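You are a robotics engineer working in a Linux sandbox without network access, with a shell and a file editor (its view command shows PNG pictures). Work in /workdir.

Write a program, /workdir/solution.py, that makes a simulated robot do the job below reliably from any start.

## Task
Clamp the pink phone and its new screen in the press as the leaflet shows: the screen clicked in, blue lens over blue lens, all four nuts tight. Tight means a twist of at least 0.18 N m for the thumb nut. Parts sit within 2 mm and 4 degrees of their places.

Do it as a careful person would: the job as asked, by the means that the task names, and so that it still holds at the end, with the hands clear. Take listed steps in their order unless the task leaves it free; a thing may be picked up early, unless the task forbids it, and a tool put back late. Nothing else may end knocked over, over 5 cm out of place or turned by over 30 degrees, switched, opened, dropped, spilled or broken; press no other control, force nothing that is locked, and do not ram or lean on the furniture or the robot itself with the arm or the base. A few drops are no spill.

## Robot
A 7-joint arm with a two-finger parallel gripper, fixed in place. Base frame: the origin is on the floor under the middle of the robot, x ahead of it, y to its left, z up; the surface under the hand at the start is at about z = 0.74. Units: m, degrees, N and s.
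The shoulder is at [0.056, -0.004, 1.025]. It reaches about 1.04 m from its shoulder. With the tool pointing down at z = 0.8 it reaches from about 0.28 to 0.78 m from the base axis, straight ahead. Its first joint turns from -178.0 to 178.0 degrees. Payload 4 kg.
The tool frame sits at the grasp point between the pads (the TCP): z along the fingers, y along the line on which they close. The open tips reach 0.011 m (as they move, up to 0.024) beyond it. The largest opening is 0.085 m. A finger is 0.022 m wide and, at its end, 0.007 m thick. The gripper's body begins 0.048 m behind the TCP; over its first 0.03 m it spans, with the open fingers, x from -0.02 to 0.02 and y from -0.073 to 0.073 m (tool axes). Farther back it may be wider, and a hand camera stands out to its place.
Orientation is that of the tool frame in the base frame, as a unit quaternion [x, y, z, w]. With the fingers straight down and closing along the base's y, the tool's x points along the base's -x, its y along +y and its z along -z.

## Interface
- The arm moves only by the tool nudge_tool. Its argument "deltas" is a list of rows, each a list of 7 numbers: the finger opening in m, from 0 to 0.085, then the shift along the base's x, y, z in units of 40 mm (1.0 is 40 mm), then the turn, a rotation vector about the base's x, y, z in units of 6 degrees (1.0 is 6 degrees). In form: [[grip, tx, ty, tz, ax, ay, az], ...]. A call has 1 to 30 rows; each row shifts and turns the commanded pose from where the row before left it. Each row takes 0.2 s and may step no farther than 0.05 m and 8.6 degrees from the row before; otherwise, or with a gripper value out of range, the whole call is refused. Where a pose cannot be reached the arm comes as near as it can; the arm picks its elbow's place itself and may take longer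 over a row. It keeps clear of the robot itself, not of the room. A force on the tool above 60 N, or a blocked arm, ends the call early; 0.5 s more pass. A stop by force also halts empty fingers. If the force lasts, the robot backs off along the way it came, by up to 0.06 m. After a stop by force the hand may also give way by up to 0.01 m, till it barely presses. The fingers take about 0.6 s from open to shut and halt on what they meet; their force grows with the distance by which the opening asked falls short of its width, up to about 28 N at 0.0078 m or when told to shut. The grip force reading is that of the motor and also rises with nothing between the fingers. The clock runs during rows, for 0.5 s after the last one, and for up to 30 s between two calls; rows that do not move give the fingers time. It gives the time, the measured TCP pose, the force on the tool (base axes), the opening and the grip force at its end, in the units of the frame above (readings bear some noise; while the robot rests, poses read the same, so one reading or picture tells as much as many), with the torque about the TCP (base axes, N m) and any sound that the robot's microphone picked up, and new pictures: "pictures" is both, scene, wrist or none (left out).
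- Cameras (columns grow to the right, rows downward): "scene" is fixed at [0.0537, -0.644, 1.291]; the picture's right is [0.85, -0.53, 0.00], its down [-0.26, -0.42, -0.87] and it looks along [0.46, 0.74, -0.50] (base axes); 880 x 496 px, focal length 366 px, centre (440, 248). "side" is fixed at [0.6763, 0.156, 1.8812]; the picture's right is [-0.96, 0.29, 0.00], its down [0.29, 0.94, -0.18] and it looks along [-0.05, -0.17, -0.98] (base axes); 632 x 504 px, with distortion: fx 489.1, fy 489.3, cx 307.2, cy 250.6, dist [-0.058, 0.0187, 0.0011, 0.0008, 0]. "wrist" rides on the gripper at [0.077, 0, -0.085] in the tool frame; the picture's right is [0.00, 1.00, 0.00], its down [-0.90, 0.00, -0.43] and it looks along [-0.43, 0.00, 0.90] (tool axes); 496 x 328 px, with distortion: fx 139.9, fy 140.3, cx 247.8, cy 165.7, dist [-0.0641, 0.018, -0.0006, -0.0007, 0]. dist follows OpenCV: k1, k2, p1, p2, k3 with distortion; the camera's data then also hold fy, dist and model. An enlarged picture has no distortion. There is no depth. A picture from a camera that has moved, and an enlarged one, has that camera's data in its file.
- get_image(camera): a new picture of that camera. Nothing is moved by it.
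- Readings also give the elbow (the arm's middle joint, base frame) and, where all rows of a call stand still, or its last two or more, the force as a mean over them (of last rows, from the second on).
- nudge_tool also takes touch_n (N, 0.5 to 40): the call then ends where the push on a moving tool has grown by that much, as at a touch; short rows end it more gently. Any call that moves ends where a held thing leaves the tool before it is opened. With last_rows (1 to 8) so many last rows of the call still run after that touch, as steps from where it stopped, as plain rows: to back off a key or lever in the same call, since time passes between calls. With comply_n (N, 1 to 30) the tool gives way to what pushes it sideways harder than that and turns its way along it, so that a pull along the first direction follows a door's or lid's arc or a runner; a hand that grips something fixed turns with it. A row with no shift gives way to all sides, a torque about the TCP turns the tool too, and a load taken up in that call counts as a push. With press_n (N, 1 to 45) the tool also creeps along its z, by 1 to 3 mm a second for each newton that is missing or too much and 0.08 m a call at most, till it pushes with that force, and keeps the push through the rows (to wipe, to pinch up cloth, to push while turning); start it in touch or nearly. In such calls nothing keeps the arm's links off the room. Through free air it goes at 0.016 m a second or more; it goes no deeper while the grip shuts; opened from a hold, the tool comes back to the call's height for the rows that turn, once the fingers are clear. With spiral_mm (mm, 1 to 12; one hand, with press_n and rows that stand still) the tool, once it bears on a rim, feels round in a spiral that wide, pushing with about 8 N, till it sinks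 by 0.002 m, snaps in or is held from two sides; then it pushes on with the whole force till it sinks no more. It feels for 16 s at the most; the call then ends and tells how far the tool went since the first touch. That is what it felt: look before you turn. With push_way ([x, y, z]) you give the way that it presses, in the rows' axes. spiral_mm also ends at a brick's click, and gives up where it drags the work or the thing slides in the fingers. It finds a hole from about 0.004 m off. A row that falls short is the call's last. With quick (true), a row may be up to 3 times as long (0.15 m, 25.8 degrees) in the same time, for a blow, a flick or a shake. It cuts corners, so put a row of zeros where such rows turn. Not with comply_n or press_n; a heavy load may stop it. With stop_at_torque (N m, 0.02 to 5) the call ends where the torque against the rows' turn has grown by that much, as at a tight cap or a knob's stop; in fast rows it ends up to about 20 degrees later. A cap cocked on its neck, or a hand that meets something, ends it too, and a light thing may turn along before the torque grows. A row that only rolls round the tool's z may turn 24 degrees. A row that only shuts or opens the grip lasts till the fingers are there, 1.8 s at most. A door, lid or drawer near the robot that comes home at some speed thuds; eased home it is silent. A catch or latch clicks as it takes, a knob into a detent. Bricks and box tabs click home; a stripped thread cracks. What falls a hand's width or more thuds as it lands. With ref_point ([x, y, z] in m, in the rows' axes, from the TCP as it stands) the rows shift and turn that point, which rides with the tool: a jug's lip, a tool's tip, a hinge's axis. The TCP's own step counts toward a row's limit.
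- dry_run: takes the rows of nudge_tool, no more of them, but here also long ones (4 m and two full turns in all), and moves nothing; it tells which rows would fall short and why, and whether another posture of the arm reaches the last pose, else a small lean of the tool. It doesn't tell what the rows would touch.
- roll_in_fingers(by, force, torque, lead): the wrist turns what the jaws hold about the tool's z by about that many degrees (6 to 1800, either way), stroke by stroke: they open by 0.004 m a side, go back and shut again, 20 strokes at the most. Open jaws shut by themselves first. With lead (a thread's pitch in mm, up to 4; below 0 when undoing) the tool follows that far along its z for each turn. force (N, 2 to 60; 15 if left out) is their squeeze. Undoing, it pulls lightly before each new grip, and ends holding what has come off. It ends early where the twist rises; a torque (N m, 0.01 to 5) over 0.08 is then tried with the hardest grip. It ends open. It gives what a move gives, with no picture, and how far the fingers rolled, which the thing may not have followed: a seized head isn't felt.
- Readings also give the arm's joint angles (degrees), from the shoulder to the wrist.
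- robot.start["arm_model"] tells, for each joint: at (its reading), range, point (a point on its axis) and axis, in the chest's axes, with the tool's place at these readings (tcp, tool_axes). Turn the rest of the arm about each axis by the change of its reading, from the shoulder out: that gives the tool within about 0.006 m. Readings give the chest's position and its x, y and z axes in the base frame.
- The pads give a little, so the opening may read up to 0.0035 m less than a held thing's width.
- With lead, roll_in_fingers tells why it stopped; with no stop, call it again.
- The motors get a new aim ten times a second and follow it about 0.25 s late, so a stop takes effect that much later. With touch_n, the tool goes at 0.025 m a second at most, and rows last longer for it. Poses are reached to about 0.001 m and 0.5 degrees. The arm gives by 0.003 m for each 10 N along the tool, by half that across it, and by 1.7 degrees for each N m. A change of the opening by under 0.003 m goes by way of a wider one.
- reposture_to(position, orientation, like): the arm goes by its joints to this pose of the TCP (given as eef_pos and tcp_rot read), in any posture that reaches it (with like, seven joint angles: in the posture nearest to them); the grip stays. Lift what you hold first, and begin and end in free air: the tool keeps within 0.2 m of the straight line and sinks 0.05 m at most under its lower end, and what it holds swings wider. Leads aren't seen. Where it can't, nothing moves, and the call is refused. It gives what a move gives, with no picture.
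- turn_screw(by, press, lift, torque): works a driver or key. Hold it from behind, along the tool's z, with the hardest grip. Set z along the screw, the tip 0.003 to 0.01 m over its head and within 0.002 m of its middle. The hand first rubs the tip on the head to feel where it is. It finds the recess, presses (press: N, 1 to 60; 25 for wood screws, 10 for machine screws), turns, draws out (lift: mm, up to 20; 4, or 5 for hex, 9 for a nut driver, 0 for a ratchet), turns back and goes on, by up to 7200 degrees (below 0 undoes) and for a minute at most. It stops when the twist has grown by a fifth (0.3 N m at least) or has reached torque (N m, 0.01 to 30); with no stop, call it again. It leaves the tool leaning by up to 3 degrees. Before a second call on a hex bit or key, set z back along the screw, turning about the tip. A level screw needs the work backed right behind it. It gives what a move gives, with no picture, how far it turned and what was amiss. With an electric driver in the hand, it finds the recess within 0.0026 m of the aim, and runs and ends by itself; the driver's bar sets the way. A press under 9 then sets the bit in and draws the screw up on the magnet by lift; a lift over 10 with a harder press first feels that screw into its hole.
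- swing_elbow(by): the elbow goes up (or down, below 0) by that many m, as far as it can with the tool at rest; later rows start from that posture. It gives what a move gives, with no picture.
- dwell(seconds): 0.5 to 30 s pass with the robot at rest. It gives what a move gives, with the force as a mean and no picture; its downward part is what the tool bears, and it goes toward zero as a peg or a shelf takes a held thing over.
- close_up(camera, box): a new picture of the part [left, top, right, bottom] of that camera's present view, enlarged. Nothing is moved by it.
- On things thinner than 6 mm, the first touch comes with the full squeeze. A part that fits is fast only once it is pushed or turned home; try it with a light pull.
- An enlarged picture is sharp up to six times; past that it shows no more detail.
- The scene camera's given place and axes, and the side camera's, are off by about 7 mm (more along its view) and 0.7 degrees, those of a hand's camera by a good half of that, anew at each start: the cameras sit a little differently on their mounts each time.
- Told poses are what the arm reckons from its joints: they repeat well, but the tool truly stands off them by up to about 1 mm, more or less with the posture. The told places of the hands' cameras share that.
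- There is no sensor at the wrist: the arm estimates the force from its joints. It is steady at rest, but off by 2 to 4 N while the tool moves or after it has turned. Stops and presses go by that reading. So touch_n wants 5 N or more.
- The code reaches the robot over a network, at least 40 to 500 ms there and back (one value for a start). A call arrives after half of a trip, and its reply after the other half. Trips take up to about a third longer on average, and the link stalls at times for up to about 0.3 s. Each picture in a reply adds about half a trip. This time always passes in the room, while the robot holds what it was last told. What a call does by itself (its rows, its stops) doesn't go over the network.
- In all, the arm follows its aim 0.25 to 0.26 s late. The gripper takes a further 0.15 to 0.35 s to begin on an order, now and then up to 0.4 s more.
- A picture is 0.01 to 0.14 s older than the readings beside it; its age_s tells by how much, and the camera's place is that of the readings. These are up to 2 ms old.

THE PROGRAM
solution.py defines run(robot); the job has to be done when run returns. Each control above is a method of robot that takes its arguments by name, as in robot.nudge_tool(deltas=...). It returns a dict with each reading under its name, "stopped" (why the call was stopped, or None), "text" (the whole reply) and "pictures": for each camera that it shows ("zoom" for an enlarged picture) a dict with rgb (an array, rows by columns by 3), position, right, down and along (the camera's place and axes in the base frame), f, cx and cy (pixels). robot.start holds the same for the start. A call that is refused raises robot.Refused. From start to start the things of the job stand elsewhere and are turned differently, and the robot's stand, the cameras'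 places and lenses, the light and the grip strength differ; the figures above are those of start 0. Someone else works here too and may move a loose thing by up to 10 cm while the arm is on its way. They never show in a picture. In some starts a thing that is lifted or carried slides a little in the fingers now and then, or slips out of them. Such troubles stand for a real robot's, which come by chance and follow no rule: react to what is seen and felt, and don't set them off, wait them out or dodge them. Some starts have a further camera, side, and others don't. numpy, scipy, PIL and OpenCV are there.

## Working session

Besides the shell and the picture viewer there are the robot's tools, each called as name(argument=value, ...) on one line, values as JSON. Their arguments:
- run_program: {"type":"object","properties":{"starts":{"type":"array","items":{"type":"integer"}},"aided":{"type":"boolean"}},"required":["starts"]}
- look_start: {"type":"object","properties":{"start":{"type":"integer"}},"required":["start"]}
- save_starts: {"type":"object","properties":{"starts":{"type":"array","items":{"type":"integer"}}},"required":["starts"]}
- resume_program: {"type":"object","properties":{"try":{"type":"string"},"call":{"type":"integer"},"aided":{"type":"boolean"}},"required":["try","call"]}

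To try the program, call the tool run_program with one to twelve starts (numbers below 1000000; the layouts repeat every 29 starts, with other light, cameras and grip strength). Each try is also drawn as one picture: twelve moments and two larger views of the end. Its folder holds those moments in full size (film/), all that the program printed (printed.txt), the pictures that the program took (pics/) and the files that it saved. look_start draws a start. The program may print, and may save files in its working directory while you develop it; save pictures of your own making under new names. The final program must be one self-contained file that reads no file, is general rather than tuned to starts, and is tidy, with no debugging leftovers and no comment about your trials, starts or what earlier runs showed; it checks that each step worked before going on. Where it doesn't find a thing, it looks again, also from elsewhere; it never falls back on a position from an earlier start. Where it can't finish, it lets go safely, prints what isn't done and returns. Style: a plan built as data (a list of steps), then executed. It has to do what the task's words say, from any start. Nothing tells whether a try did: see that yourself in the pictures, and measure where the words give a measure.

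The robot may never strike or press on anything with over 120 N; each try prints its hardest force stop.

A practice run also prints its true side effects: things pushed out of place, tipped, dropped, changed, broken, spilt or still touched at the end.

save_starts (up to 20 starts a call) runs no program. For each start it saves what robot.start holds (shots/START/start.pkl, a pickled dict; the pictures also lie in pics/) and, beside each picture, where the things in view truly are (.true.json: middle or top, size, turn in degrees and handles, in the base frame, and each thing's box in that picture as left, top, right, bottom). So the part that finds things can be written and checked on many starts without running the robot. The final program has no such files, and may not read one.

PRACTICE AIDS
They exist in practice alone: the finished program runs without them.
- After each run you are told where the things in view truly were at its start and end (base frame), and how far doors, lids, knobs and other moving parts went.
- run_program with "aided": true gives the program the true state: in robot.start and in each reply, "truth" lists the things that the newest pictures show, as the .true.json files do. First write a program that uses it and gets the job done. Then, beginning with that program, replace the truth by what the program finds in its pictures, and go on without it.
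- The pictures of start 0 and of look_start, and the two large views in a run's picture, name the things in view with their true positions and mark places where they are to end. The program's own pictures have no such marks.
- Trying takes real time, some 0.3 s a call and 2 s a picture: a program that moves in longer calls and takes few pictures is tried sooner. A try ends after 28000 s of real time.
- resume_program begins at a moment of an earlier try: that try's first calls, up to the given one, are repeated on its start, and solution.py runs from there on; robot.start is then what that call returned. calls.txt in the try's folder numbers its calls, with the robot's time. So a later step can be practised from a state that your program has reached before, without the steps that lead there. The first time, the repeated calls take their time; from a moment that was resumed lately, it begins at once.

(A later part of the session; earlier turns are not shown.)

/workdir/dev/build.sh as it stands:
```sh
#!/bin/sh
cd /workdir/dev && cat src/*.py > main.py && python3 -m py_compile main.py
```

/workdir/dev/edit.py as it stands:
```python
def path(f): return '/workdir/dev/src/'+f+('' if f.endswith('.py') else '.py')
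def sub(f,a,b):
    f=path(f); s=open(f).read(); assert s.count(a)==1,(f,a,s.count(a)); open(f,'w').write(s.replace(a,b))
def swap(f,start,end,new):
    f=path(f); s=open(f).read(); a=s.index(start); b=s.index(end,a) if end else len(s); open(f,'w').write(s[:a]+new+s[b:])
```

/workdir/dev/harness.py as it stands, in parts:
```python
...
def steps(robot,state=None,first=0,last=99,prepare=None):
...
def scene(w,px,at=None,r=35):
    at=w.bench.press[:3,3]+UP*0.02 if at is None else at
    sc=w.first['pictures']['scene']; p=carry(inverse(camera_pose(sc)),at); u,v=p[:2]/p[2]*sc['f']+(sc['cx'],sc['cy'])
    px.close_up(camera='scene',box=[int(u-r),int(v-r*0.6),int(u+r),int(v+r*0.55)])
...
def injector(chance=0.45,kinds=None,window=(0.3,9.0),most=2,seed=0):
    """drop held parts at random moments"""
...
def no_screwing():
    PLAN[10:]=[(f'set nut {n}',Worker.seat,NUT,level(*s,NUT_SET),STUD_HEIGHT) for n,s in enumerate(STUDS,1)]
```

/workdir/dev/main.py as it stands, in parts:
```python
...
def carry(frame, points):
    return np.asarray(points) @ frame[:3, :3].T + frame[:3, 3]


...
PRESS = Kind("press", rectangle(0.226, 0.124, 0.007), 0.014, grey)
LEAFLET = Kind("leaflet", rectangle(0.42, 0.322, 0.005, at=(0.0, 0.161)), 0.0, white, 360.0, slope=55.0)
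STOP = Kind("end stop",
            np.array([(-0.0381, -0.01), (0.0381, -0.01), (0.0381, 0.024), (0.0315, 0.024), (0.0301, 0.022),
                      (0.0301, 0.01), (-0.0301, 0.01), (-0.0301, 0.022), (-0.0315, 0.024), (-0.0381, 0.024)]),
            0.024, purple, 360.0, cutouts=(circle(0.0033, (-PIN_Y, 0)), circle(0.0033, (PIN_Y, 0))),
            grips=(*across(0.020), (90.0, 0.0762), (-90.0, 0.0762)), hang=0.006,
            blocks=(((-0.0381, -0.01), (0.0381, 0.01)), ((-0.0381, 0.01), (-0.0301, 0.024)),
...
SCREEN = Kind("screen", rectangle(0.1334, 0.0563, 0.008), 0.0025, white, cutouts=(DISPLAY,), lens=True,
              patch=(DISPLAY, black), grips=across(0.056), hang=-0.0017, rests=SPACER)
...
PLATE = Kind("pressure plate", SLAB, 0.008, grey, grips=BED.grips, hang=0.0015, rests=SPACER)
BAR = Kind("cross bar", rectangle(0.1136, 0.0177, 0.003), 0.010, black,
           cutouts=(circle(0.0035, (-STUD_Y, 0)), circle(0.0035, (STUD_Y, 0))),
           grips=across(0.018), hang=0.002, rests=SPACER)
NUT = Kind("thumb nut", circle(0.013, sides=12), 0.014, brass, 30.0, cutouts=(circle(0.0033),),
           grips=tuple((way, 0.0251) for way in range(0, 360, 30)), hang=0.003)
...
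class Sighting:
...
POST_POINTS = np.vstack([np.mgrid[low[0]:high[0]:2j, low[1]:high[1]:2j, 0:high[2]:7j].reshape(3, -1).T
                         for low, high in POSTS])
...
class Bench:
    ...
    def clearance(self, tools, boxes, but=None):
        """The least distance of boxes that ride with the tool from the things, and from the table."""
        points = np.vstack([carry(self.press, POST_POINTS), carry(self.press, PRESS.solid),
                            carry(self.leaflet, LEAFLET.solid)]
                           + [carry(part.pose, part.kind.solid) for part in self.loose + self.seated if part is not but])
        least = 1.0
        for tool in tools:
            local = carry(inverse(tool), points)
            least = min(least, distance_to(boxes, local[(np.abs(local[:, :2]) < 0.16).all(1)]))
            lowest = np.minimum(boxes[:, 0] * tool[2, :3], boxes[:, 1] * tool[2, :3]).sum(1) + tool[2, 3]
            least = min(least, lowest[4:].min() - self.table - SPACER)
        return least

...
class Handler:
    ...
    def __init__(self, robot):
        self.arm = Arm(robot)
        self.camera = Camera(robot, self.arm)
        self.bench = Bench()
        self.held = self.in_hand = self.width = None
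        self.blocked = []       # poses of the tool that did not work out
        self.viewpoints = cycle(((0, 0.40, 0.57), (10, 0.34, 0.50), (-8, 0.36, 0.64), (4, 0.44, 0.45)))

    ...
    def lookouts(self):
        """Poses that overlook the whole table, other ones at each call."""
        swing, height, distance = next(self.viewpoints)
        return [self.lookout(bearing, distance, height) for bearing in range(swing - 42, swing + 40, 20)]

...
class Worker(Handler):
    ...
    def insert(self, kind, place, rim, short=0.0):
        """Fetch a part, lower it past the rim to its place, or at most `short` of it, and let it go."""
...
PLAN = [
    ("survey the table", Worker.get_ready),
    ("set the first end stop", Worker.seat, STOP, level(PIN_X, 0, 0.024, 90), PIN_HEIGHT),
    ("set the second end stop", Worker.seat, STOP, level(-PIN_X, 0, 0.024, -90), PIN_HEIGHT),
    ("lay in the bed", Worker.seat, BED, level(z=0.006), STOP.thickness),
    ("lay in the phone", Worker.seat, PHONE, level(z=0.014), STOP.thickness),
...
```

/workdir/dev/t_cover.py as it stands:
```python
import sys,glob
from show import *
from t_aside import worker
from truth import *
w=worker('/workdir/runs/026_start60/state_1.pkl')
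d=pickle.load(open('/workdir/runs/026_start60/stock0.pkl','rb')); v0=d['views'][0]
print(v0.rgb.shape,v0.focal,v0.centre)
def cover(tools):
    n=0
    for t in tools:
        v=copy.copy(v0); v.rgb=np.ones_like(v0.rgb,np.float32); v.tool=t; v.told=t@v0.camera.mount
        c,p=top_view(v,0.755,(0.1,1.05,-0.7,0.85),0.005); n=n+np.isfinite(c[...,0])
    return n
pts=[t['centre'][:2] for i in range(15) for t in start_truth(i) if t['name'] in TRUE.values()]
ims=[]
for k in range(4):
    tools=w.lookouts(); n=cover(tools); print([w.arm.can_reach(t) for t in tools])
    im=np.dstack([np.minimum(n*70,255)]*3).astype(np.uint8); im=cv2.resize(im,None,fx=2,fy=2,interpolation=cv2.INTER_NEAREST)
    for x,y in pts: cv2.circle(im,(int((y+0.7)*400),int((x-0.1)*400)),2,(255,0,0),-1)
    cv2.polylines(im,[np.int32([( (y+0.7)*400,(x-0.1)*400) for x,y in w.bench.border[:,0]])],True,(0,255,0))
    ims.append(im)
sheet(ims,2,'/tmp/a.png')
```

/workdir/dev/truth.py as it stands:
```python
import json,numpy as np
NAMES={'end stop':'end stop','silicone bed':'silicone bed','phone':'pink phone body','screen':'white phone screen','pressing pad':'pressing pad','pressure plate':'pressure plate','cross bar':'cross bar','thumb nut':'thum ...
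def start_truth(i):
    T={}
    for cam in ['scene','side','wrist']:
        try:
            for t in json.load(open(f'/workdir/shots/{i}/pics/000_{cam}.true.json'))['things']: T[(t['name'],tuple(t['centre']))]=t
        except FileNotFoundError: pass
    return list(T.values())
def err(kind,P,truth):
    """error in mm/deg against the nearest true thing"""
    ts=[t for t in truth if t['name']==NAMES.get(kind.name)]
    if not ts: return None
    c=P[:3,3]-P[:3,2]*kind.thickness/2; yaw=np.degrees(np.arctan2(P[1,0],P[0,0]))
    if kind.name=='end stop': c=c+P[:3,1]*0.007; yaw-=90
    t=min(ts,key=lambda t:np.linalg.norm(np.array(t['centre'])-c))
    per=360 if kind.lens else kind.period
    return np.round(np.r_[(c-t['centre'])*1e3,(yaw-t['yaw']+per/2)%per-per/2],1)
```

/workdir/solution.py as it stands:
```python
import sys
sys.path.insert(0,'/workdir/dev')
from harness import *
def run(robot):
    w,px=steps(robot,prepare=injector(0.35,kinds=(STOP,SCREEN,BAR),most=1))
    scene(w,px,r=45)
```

View /tmp/a.png

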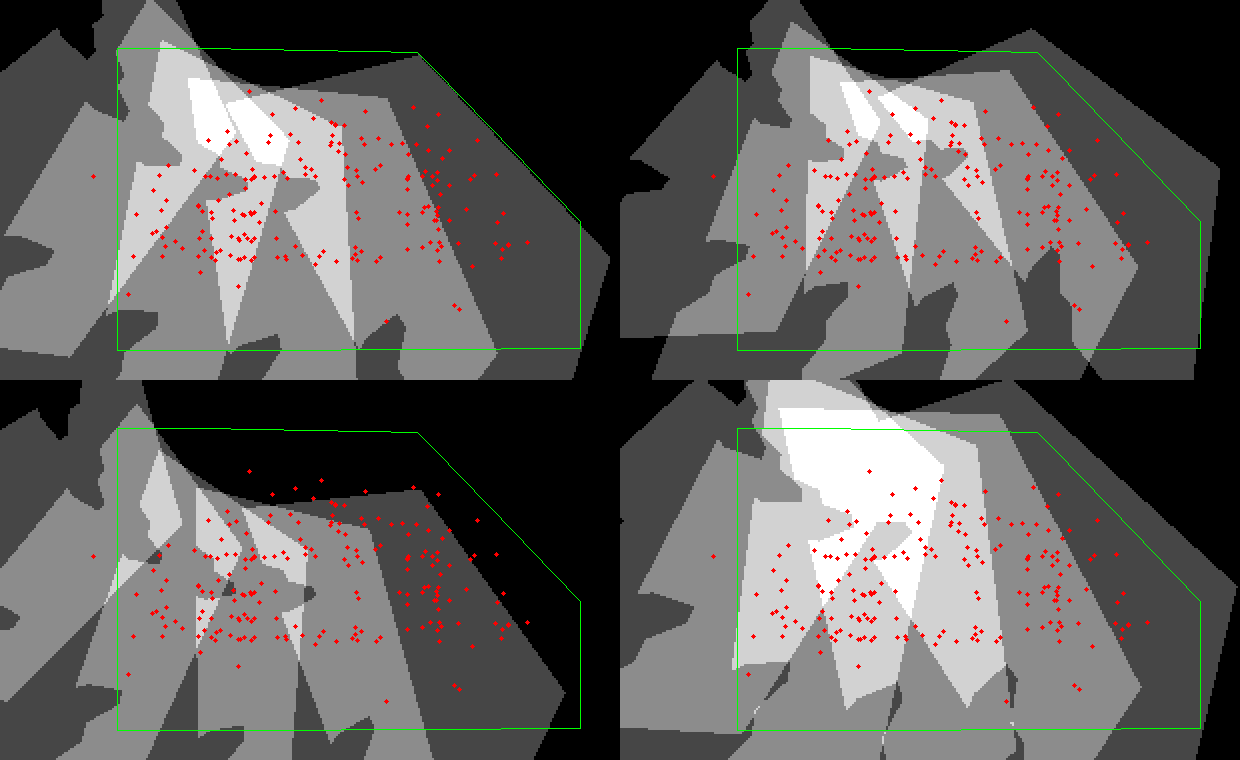

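```bash
cd /workdir/dev; python3 - <<'E'
from edit import *
sub('70_work','cycle(((0, 0.40, 0.57), (10, 0.34, 0.50), (-8, 0.36, 0.64), (4, 0.44, 0.45)))','cycle(((0, 0.40, 0.55), (10, 0.35, 0.47), (-4, 0.38, 0.53), (5, 0.43, 0.46)))')
sub('70_work','range(swing - 42, swing + 40, 20)','range(swing - 42, swing + 60, 20)')
sub('60_bench','''        points = np.vstack([carry(self.press, POST_POINTS), carry(self.press, PRESS.solid),
                            carry(self.leaflet, LEAFLET.solid)]
                           + [carry(part.pose, part.kind.solid) for part in self.loose + self.seated if part is not but])
''','''        things = [Sighting(PRESS, self.press), Sighting(LEAFLET, self.leaflet), *self.loose, *self.seated]
        points = np.vstack([carry(self.press, POST_POINTS)]
                           + [carry(thing.pose, thing.kind.solid) for thing in things if thing is not but])
''')
E
sh build.sh; sed -i 's/print(\[w.arm.can_reach(t) for t in tools\])/print([(bool(w.arm.can_reach(t)),round(bend(w.arm,t)[0]),round(w.arm.split(t)[1])) for t in tools], [round(w.bench.clearance([t],hand_boxes(0.085)),3) for t in tools])/; s/^from truth import \*/from truth import *\nfrom t_bendf import bend/' t_cover.py; python3 t_cover.py; grep -h "j=\[[^]]*,11[0-9],[^,]*\]" ../runs/026_start62/trace.txt | head -5
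```

```text
(324, 496, 3) 199.5 [246.4 257.8]
[(True, 75, 99), (True, 75, 99), (True, 75, 99), (True, 75, 99), (True, 75, 99), (True, 75, 99)] [np.float64(0.324), np.float64(0.298), np.float64(0.28), np.float64(0.235), np.float64(0.245), np.float64(0.283)]
[(True, 60, 100), (True, 60, 100), (True, 60, 100), (True, 60, 100), (True, 60, 100), (True, 60, 100)] [np.float64(0.274), np.float64(0.234), np.float64(0.231), np.float64(0.201), np.float64(0.24), np.float64(0.269)]
[(True, 69, 99), (True, 69, 99), (True, 69, 99), (True, 69, 99), (True, 69, 99), (True, 69, 99)] [np.float64(0.304), np.float64(0.292), np.float64(0.261), np.float64(0.227), np.float64(0.222), np.float64(0.262)]
[(True, 73, 100), (True, 73, 100), (True, 73, 100), (True, 73, 100), (True, 73, 100), (True, 73, 100)] [np.float64(0.354), np.float64(0.32), np.float64(0.312), np.float64(0.278), np.float64(0.303), np.float64(0.332)]
234 nudge delta=4 t=396.7 p=[0.605,0.3361,0.8552] F=[0.5,0.4,-2.2] w=0.0608 j=[42,79,6,8,18,111,43]  
235 nudge delta=1 t=398.0 p=[0.6049,0.3359,0.8567] F=[0.6,0.1,-1.2] w=0.0848 j=[42,79,6,8,18,111,43]  
```

View /tmp/a.png

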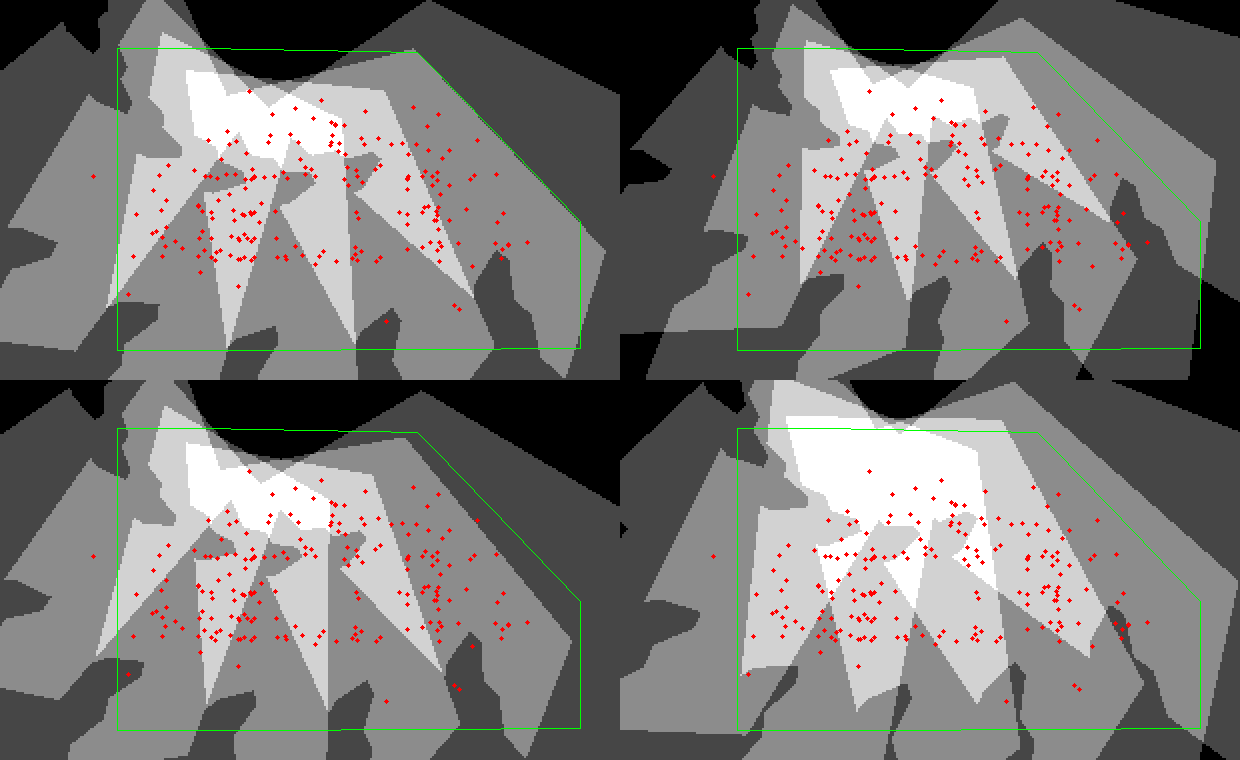

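```bash
cd /workdir; awk '/^2(0[5-9]|1|2|3[0-9]) /{f=1} /^205 /{g=1} g&&n++<75' runs/026_start62/trace.txt | cut -c1-200 | tail -62; grep -n "bed" runs/026_start62/trace.txt | head -20
```

```text
     <pressing pad [539.4 -14.1 755.9] yaw 92.5 tilt 0.3 q 0.76*1.00> true-seen=[ 1.6 -0.9  1.6] tilt 0
     <pressure plate [628.5 -11.2 758.5] yaw 92.6 tilt 0.1 q 0.69*1.00> true-seen=[0.5 0.2 0.5] tilt 0
     <cross bar [743.   -6.1 760.7] yaw 92.6 tilt 0.1 q 0.67*1.00> true-seen=[-0.1  0.1  0.3] tilt 0
     <silicone bed [604.8 312.3 782.4] yaw 77.3 tilt 31.8 q 0.99*1.00> true-seen=[0.2 0.3 0.2] tilt 32
     <thumb nut [ 544.8 -157.1  754. ] yaw 24.0 tilt 0.0 q 1.00*1.00> true-seen=[ 0.2  0.1 -0. ] tilt 0
 > pick <silicone bed [604.8 312.3 782.4] yaw 77.3 tilt 31.8 q 0.99*1.00> <grip h0 l3 t0 a0.0>
211 nudge delta=1 t=368.1 p=[0.6656,0.2606,1.0166] F=[-2.1,-1.6,-1.1] w=0.0728 j=[17,45,-14,47,10,80,92]  
212 nudge delta=14 t=371.6 p=[0.6045,0.3187,0.8249] F=[-0.4,-0.4,-0.8] w=0.0728 j=[42,73,6,26,17,99,40]  
213 nudge delta=1 t=372.4 p=[0.6047,0.3185,0.8254] F=[-0.7,0.0,-1.0] w=0.0728 j=[42,73,5,26,17,99,40]  
214 nudge delta=1 t=373.3 p=[0.6047,0.3185,0.8253] F=[-0.7,-0.5,-1.0] w=0.0728 j=[42,73,5,26,17,99,40]  
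 > locate <silicone bed [604.8 312.3 782.4] yaw 77.3 tilt 31.8 q 0.99*1.00>
215 close_up [120, 68, 376, 238]
   m020 remeasure silicone bed fit=0.99 all=1.00 looks=1.00 d=[0.2 0.3 0.1] r=[-0.  -0.   0.1] true-seen=[0.4 0.  0.2] tilt 32
216 nudge delta=3 t=374.9 p=[0.6046,0.319,0.8654] F=[-0.2,-0.2,-1.2] w=0.0728 j=[42,72,6,22,18,104,42]  
217 nudge delta=4 t=376.4 p=[0.5571,0.3605,0.8656] F=[-0.4,-0.4,0.2] w=0.0728 j=[47,70,5,26,17,103,36]  
218 nudge delta=1 t=377.2 p=[0.5574,0.3604,0.8656] F=[-0.3,-0.8,0.2] w=0.0728 j=[47,70,5,26,16,104,36]  
219 close_up [188, 82, 386, 213]
220 nudge delta=4 t=379.0 p=[0.5442,0.2835,0.8656] F=[-0.2,-0.3,0.0] w=0.0728 j=[44,57,5,55,18,87,35]  
221 nudge delta=1 t=379.9 p=[0.5447,0.2833,0.8654] F=[-0.7,-1.0,0.7] w=0.0728 j=[44,57,5,55,18,87,35]  
222 close_up [167, 0, 455, 191]
223 nudge delta=4 t=381.6 p=[0.6187,0.2562,0.865] F=[-0.6,0.0,-1.1] w=0.0728 j=[38,64,5,38,19,94,43]  
224 nudge delta=1 t=382.5 p=[0.6184,0.2566,0.8655] F=[-1.6,0.4,-1.5] w=0.0728 j=[38,64,5,38,19,93,43]  
225 close_up [62, 0, 351, 191]
226 nudge delta=4 t=384.2 p=[0.6043,0.3185,0.8644] F=[-0.8,-0.5,-0.3] w=0.0728 j=[42,72,5,21,18,104,42]  
   m021 study 4 views cpu 1 <silicone bed [604.8 312.6 782.6] yaw 77.4 tilt 31.7 q 0.99*1.00> true-seen=[ 0.2  0.  -0.1] tilt 32
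227 nudge delta=3 t=386.6 p=[0.6048,0.319,0.8206] F=[-0.7,-0.4,0.9] w=0.0728 j=[42,74,5,25,18,99,40]  
228 nudge delta=7 touch=10 t=388.6 p=[0.6052,0.3193,0.7947] F=[-0.9,0.3,-1.3] w=0.0728 j=[42,76,5,26,18,97,39]  
229 nudge delta=1 touch=10 t=389.5 p=[0.6052,0.3193,0.7948] F=[-0.1,0.3,-0.1] w=0.0728 j=[42,76,5,26,18,97,39]  
230 nudge delta=3 t=391.2 p=[0.6052,0.3193,0.7949] F=[0.2,0.1,-0.1] w=0.0592 j=[42,76,5,26,18,97,39]  
231 nudge delta=4 t=392.6 p=[0.6054,0.3191,0.8258] F=[0.4,1.6,-0.8] w=0.05 j=[42,74,5,24,18,100,40]  
!! lay in the bed: the silicone bed is not in the fingers
 > recover
232 nudge delta=1 t=393.5 p=[0.6052,0.3191,0.8251] F=[-0.1,0.9,-0.9] w=0.05 j=[42,74,5,24,18,100,40] row 1: the held thing left the tool 
 > let_go
233 nudge delta=3 t=395.2 p=[0.6052,0.3191,0.8251] F=[0.4,0.5,-0.9] w=0.0608 j=[42,74,5,24,18,100,40]  
234 nudge delta=4 t=396.7 p=[0.605,0.3361,0.8552] F=[0.5,0.4,-2.2] w=0.0608 j=[42,79,6,8,18,111,43]  
 > look_round
235 nudge delta=1 t=398.0 p=[0.6049,0.3359,0.8567] F=[0.6,0.1,-1.2] w=0.0848 j=[42,79,6,8,18,111,43]  
236 nudge delta=15 t=401.6 p=[0.6817,0.1778,0.9375] F=[-0.4,0.0,-0.2] w=0.0848 j=[9,45,-14,62,10,64,91]  
237 nudge delta=1 t=402.5 p=[0.6817,0.178,0.9382] F=[0.0,0.0,-0.3] w=0.0848 j=[9,45,-14,62,11,65,91]  
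238 nudge delta=1 t=403.4 p=[0.6817,0.178,0.9381] F=[0.2,-0.2,-0.9] w=0.0848 j=[9,45,-14,62,11,65,91]  
239 close_up [123, 0, 308, 122]
240 nudge delta=1 t=404.6 p=[0.6817,0.178,0.9381] F=[0.1,0.1,-1.0] w=0.0848 j=[9,45,-14,62,11,65,91]  
241 nudge delta=4 t=406.2 p=[0.5683,0.2028,0.9365] F=[-1.4,0.4,-1.1] w=0.0848 j=[9,32,-18,86,11,53,90]  
242 nudge delta=1 t=407.1 p=[0.5687,0.203,0.937] F=[-1.2,1.2,-0.7] w=0.0848 j=[9,32,-18,86,11,53,90]  
243 nudge delta=1 t=408.0 p=[0.5686,0.203,0.9369] F=[-0.8,1.2,-0.9] w=0.0848 j=[9,32,-18,86,11,53,90]  
244 close_up [181, 38, 371, 163]
245 nudge delta=1 t=409.1 p=[0.5687,0.203,0.937] F=[-1.1,1.3,-0.8] w=0.0848 j=[9,32,-18,86,11,53,90]  
246 nudge delta=5 t=410.8 p=[0.6215,0.3241,0.9372] F=[-0.5,-0.1,-1.0] w=0.0848 j=[21,46,-19,61,14,65,89]  
247 nudge delta=1 t=411.7 p=[0.6213,0.3237,0.9372] F=[-0.4,-0.2,-1.4] w=0.0848 j=[21,45,-19,62,14,65,89]  
248 nudge delta=1 t=412.6 p=[0.6213,0.3237,0.9373] F=[-0.6,0.0,-1.2] w=0.0848 j=[21,45,-19,62,14,65,89]  
249 close_up [132, 82, 312, 201]
250 nudge delta=1 t=413.8 p=[0.6213,0.3237,0.9372] F=[-0.8,0.0,-1.7] w=0.0848 j=[21,45,-19,62,14,65,89]  
251 nudge delta=20 t=418.4 p=[0.3781,-0.3469,1.0969] F=[0.6,0.0,0.8] w=0.0848 j=[-41,14,11,81,-5,75,104]  
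252 nudge delta=1 t=419.3 p=[0.3783,-0.3468,1.0969] F=[1.0,0.4,0.7] w=0.0848 j=[-41,14,10,81,-5,75,104]  
253 nudge delta=1 t=420.2 p=[0.3783,-0.3468,1.0969] F=[0.8,0.5,0.5] w=0.0848 j=[-41,14,10,81,-5,75,104]  
254 nudge delta=2 t=421.3 p=[0.3783,-0.3468,1.0968] F=[1.1,0.1,0.5] w=0.0848 j=[-41,14,10,81,-5,75,104]  
255 nudge delta=1 t=422.2 p=[0.3783,-0.3468,1.0969] F=[1.0,0.5,0.7] w=0.0848 j=[-41,14,10,81,-5,75,104]  
256 close_up [84, 0, 412, 203]
257 nudge delta=6 t=424.3 p=[0.4781,-0.2166,1.097] F=[0.5,-0.3,0.6] w=0.0848 j=[-28,14,2,81,-2,75,102]  
258 nudge delta=1 t=425.2 p=[0.4781,-0.2166,1.0969] F=[0.2,-0.1,0.6] w=0.0848 j=[-28,14,2,81,-2,75,102]  
259 close_up [84, 0, 412, 203]
48:     <silicone bed [537.6 487.1 756.4] yaw 76.2 tilt 0.0 q 1.00*1.00> true-seen=[ 0.4 -0.1  0.6] tilt 0
122:     <silicone bed [537.7 486.9 756.3] yaw 76.2 tilt 0.1 q 0.98*1.00> true-seen=[0.3 0.1 0.7] tilt 0
246:== 3 lay in the bed
247: > pick <silicone bed [537.7 486.9 756.3] yaw 76.2 tilt 0.1 q 0.98*1.00> <grip h0 l0.0 t0.0 a0.0>
252: > locate <silicone bed [537.7 486.9 756.3] yaw 76.2 tilt 0.1 q 0.98*1.00>
254:   m019 remeasure silicone bed fit=1.00 all=1.00 looks=1.00 d=[-0.7  0.2  0.6] r=[-0.   0.   0.1] true-seen=[0.7 0.7 0.1] tilt 0
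263:!! lay in the bed: the arm stopped short (stopped in row 9: the held thing left the tool; the commanded pose is now the measured one)
314:     <silicone bed [604.8 312.3 782.4] yaw 77.3 tilt 31.8 q 0.99*1.00> true-seen=[0.2 0.3 0.2] tilt 32
316: > pick <silicone bed [604.8 312.3 782.4] yaw 77.3 tilt 31.8 q 0.99*1.00> <grip h0 l3 t0 a0.0>
321: > locate <silicone bed [604.8 312.3 782.4] yaw 77.3 tilt 31.8 q 0.99*1.00>
323:   m020 remeasure silicone bed fit=0.99 all=1.00 looks=1.00 d=[0.2 0.3 0.1] r=[-0.  -0.   0.1] true-seen=[0.4 0.  0.2] tilt 32
335:   m021 study 4 views cpu 1 <silicone bed [604.8 312.6 782.6] yaw 77.4 tilt 31.7 q 0.99*1.00> true-seen=[ 0.2  0.  -0.1] tilt 32
341:!! lay in the bed: the silicone bed is not in the fingers
393:     <silicone bed [601.2 316.2 780.4] yaw 75.9 tilt 29.3 q 0.99*1.00> true-seen=[ 0.7  0.3 -0.8] tilt 29
394: > pick <silicone bed [601.2 316.2 780.4] yaw 75.9 tilt 29.3 q 0.99*1.00> <grip h0 l0.0 t0.0 a0.0>
399: > locate <silicone bed [601.2 316.2 780.4] yaw 75.9 tilt 29.3 q 0.99*1.00>
401:   m022 remeasure silicone bed fit=1.00 all=1.00 looks=1.00 d=[0.4 0.3 0.1] r=[ 0. -0.  0.] true-seen=[ 0.9 -0.1 -0.6] tilt 29
413:   m023 study 4 views cpu 13 <silicone bed [601.2 316.6 780.5] yaw 75.9 tilt 28.9 q 0.83*1.00> true-seen=[ 0.7 -0.2 -0.9] tilt 29
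427:   m024 look_in_hand silicone bed fit=0.94 all=0.95 looks=1.00 d=[ 0.1 -0.4 -0.2] r=[-0.  -0.   0.1] true-seen=[0.  0.5 0.1] tilt 1
428:   m025 look_in_hand silicone bed fit=0.94 all=0.96 looks=1.00 d=[ 0.1 -0.3 -0.2] r=[-0. -0.  0.] true-seen=[0.1 0.5 0.1] tilt 1
```

```bash
cd /workdir; awk '/^150 /{g=1} g&&n++<50' runs/026_start60/trace.txt | cut -c1-200
```

```text
150 nudge delta=1 t=258.9 p=[0.4959,0.262,0.8211] F=[0.0,0.2,-3.3] w=0.034 j=[34,33,3,120,4,1,-7]  
151 nudge delta=9 t=261.3 p=[0.5192,0.2751,0.8213] F=[0.2,2.5,-2.8] w=0.034 j=[29,44,-2,85,2,51,-4]  
152 nudge delta=1 t=262.1 p=[0.5196,0.2754,0.82] F=[-0.5,1.2,-1.7] w=0.034 j=[29,44,-2,85,2,51,-4]  
153 nudge delta=1 t=262.9 p=[0.5197,0.2754,0.8202] F=[-0.3,1.6,-2.2] w=0.034 j=[29,44,-2,85,2,51,-4]  
 > locate <end stop [520.  275.  765.5] yaw -151.4 tilt 0.0 q 1.00*1.00>
154 close_up [175, 113, 329, 215]
   m012 remeasure end stop fit=0.98 all=0.99 looks=1.00 d=[-0.2 -0.1 -0.3] r=[-0.   0.   0.2] true-seen=[ 0.5 -1.  -1.2] tilt 0
155 nudge delta=1 t=264.0 p=[0.5199,0.2756,0.8149] F=[-0.6,1.2,-1.9] w=0.034 j=[29,44,-2,86,2,50,-4]  
156 nudge delta=12 touch=10 t=267.1 p=[0.5199,0.2753,0.7703] F=[1.5,0.2,0.8] w=0.034 j=[29,48,-2,87,2,44,-4]  
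157 nudge delta=1 touch=10 t=267.9 p=[0.5199,0.2754,0.7705] F=[-0.5,-0.1,-0.6] w=0.034 j=[29,48,-2,87,2,44,-4]  
158 nudge delta=3 t=269.5 p=[0.5199,0.2754,0.7707] F=[-0.5,1.0,0.4] w=0.0201 j=[29,48,-2,87,2,44,-4]  
159 nudge delta=4 t=270.9 p=[0.5206,0.2756,0.8011] F=[-1.7,-1.3,-4.9] w=0.0201 j=[29,46,-2,86,2,48,-4]  
 < pick True
160 nudge delta=2 t=271.9 p=[0.5199,0.2752,0.8209] F=[-1.5,0.0,-5.0] w=0.0201 j=[29,44,-2,85,2,51,-4]  
161 nudge delta=6 t=273.9 p=[0.64,0.2498,0.8207] F=[-2.5,0.1,-2.2] w=0.0201 j=[25,55,5,60,-4,64,-21]  
162 nudge delta=1 t=274.7 p=[0.6399,0.2501,0.8183] F=[-0.5,-0.2,-1.6] w=0.0201 j=[25,55,5,60,-4,64,-21]  
163 nudge delta=1 t=275.5 p=[0.6401,0.2502,0.8186] F=[-1.0,0.1,-1.4] w=0.0201 j=[25,55,5,60,-4,64,-21]  
 > line_up [[-78.6  -0.   24. ] -90.0] 0.0340
164 nudge delta=1 t=276.4 p=[0.6401,0.2502,0.8186] F=[-1.3,0.3,-1.6] w=0.0201 j=[25,55,5,60,-4,64,-21]  
165 close_up [205, 92, 443, 249]
   m013 look_in_hand end stop fit=1.00 all=1.00 looks=1.00 d=[-0.1 -0.4  0.3] r=[-0.  -0.1 -0.1] true-seen=[-0.3 -1.4 -1.3] tilt 0
   m014 look_in_hand end stop fit=1.00 all=1.00 looks=1.00 d=[-0.1 -0.4  0.4] r=[-0.  -0.1 -0.1] true-seen=[-0.3 -1.4 -1.4] tilt 0
   m015 look_in_hand press fit=0.76 all=0.91 looks=1.00 d=[ 0.  -0.7 -0. ] r=[0.  0.  0.1] 
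 < line_up [[639.3 250.3 784.5] 0.0]
 > line_up [[-78.6  -0.   24. ] -90.0] 0.0190
166 nudge delta=2 t=277.9 p=[0.6397,0.2502,0.8034] F=[-1.7,-0.8,-2.1] w=0.0201 j=[26,57,5,60,-4,63,-21]  
167 close_up [200, 85, 460, 257]
   m016 look_in_hand end stop fit=1.00 all=1.00 looks=1.00 d=[ 0.  -0.7  0.2] r=[-0.  -0.1  0. ] true-seen=[ 0.1 -1.4 -1.6] tilt 0
   m017 look_in_hand end stop fit=1.00 all=1.00 looks=1.00 d=[ 0.  -0.6  0.3] r=[-0.  -0.1  0.1] true-seen=[ 0.  -1.4 -1.7] tilt 0
   m018 look_in_hand press fit=0.87 all=0.91 looks=1.00 d=[-0.1 -0.8  0. ] r=[ 0. -0.  0.] 
 < line_up [[639.2 250.4 784.5] 0.0]
168 nudge delta=1 touch=10 t=279.1 p=[0.6392,0.2498,0.7998] F=[0.4,2.2,0.3] w=0.0201 j=[26,57,5,61,-4,63,-21]  
   DROP end stop [0.6389, 0.2503, 0.8004]
170 nudge delta=1 t=282.3 p=[0.6389,0.2503,0.8004] F=[1.6,-0.8,1.1] w=0.0201 j=[26,57,5,61,-4,63,-21] row 1: the held thing left the tool 
171 nudge delta=20 touch=6 t=284.2 p=[0.6388,0.2503,0.8004] F=[-1.1,-0.9,-0.5] w=0.0201 j=[26,57,5,61,-4,63,-21] row 7: TOUCH 
172 nudge delta=3 t=285.5 p=[0.6387,0.2504,0.8087] F=[-3.5,-2.0,-2.9] w=0.0201 j=[26,56,5,60,-4,64,-21]  
 > line_up [[-78.6  -0.   24. ] -90.0] 0.0190
173 nudge delta=1 t=286.3 p=[0.6388,0.2502,0.8032] F=[-5.4,-1.4,0.3] w=0.0201 j=[26,57,5,60,-4,63,-21]  
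174 close_up [199, 84, 461, 257]
   m019 look_in_hand end stop fit=0.38 all=0.51 looks=0.47 d=[ 0.6  1.1 -0.1] r=[ 0.  -0.   0.2] true-seen=[  1.6   0.3 -17.1] tilt 0
   m020 look_in_hand end stop fit=0.64 all=0.69 looks=0.98 d=[-2.5 -0.7 -8.2] r=[ -0.  -16.6   0.2] true-seen=[ 1.9 -1.5 -9.5] tilt 0
!! set the second end stop: the end stop has slid too far in the fingers
 > recover
175 nudge delta=1 t=287.4 p=[0.6389,0.2502,0.8031] F=[-6.0,-1.3,1.4] w=0.0201 j=[26,57,5,60,-4,63,-21]  
 > put_aside
176 nudge delta=3 t=288.7 p=[0.64,0.2504,0.8562] F=[-0.8,-0.9,-1.7] w=0.0201 j=[26,53,5,58,-4,69,-21]  
177 nudge delta=12 t=291.7 p=[0.5137,0.276,0.8562] F=[-0.4,-0.5,-1.4] w=0.0201 j=[47,34,14,101,5,32,-40]  
178 nudge delta=3 t=293.0 p=[0.5141,0.2758,0.8022] F=[-1.0,-2.1,0.2] w=0.0201 j=[46,40,14,104,4,24,-40]  
179 nudge delta=1 t=293.8 p=[0.514,0.2757,0.8021] F=[-1.2,-1.0,-1.4] w=0.0201 j=[46,40,14,104,4,24,-40]  
180 nudge delta=25 touch=6 t=295.7 p=[0.5142,0.2759,0.7946] F=[-1.7,0.0,0.7] w=0.0201 j=[46,41,14,104,4,23,-41] row 7: TOUCH 
```

```bash
cd /workdir/dev; cat > pack.py <<'E'
"""pack.py BODY_FILE : solution.py = main + harness + the given dev body, in one file"""
import sys
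body=open(sys.argv[1]).read()
out=f'''import sys, types
for name, source in (("main", {open('/workdir/dev/main.py').read()!r}), ("harness", {open('/workdir/dev/harness.py').read()!r})):
    sys.modules[name] = types.ModuleType(name)
    exec(compile(source, name + ".py", "exec"), vars(sys.modules[name]))
import main
from harness import *
{body}
def run(robot):
    return practise(robot) if robot.start.get("truth") else main.run(robot)
'''
open('/workdir/solution.py','w').write(out)
E
cat > body_b.py <<'E'
def practise(robot):
    no_screwing()
    w,px=steps(robot,prepare=injector(0.33,kinds=(STOP,BAR,PLATE,NUT,SCREEN),most=1))
    scene(w,px,r=45)
E
python3 pack.py body_b.py; cd /tmp && python3 -c "
import sys; sys.path.insert(0,'/workdir'); import solution; print(solution.PLAN[10][0], solution.main.__dict__.get('__file__'))"
```

```text
screw on nut 1 None
```

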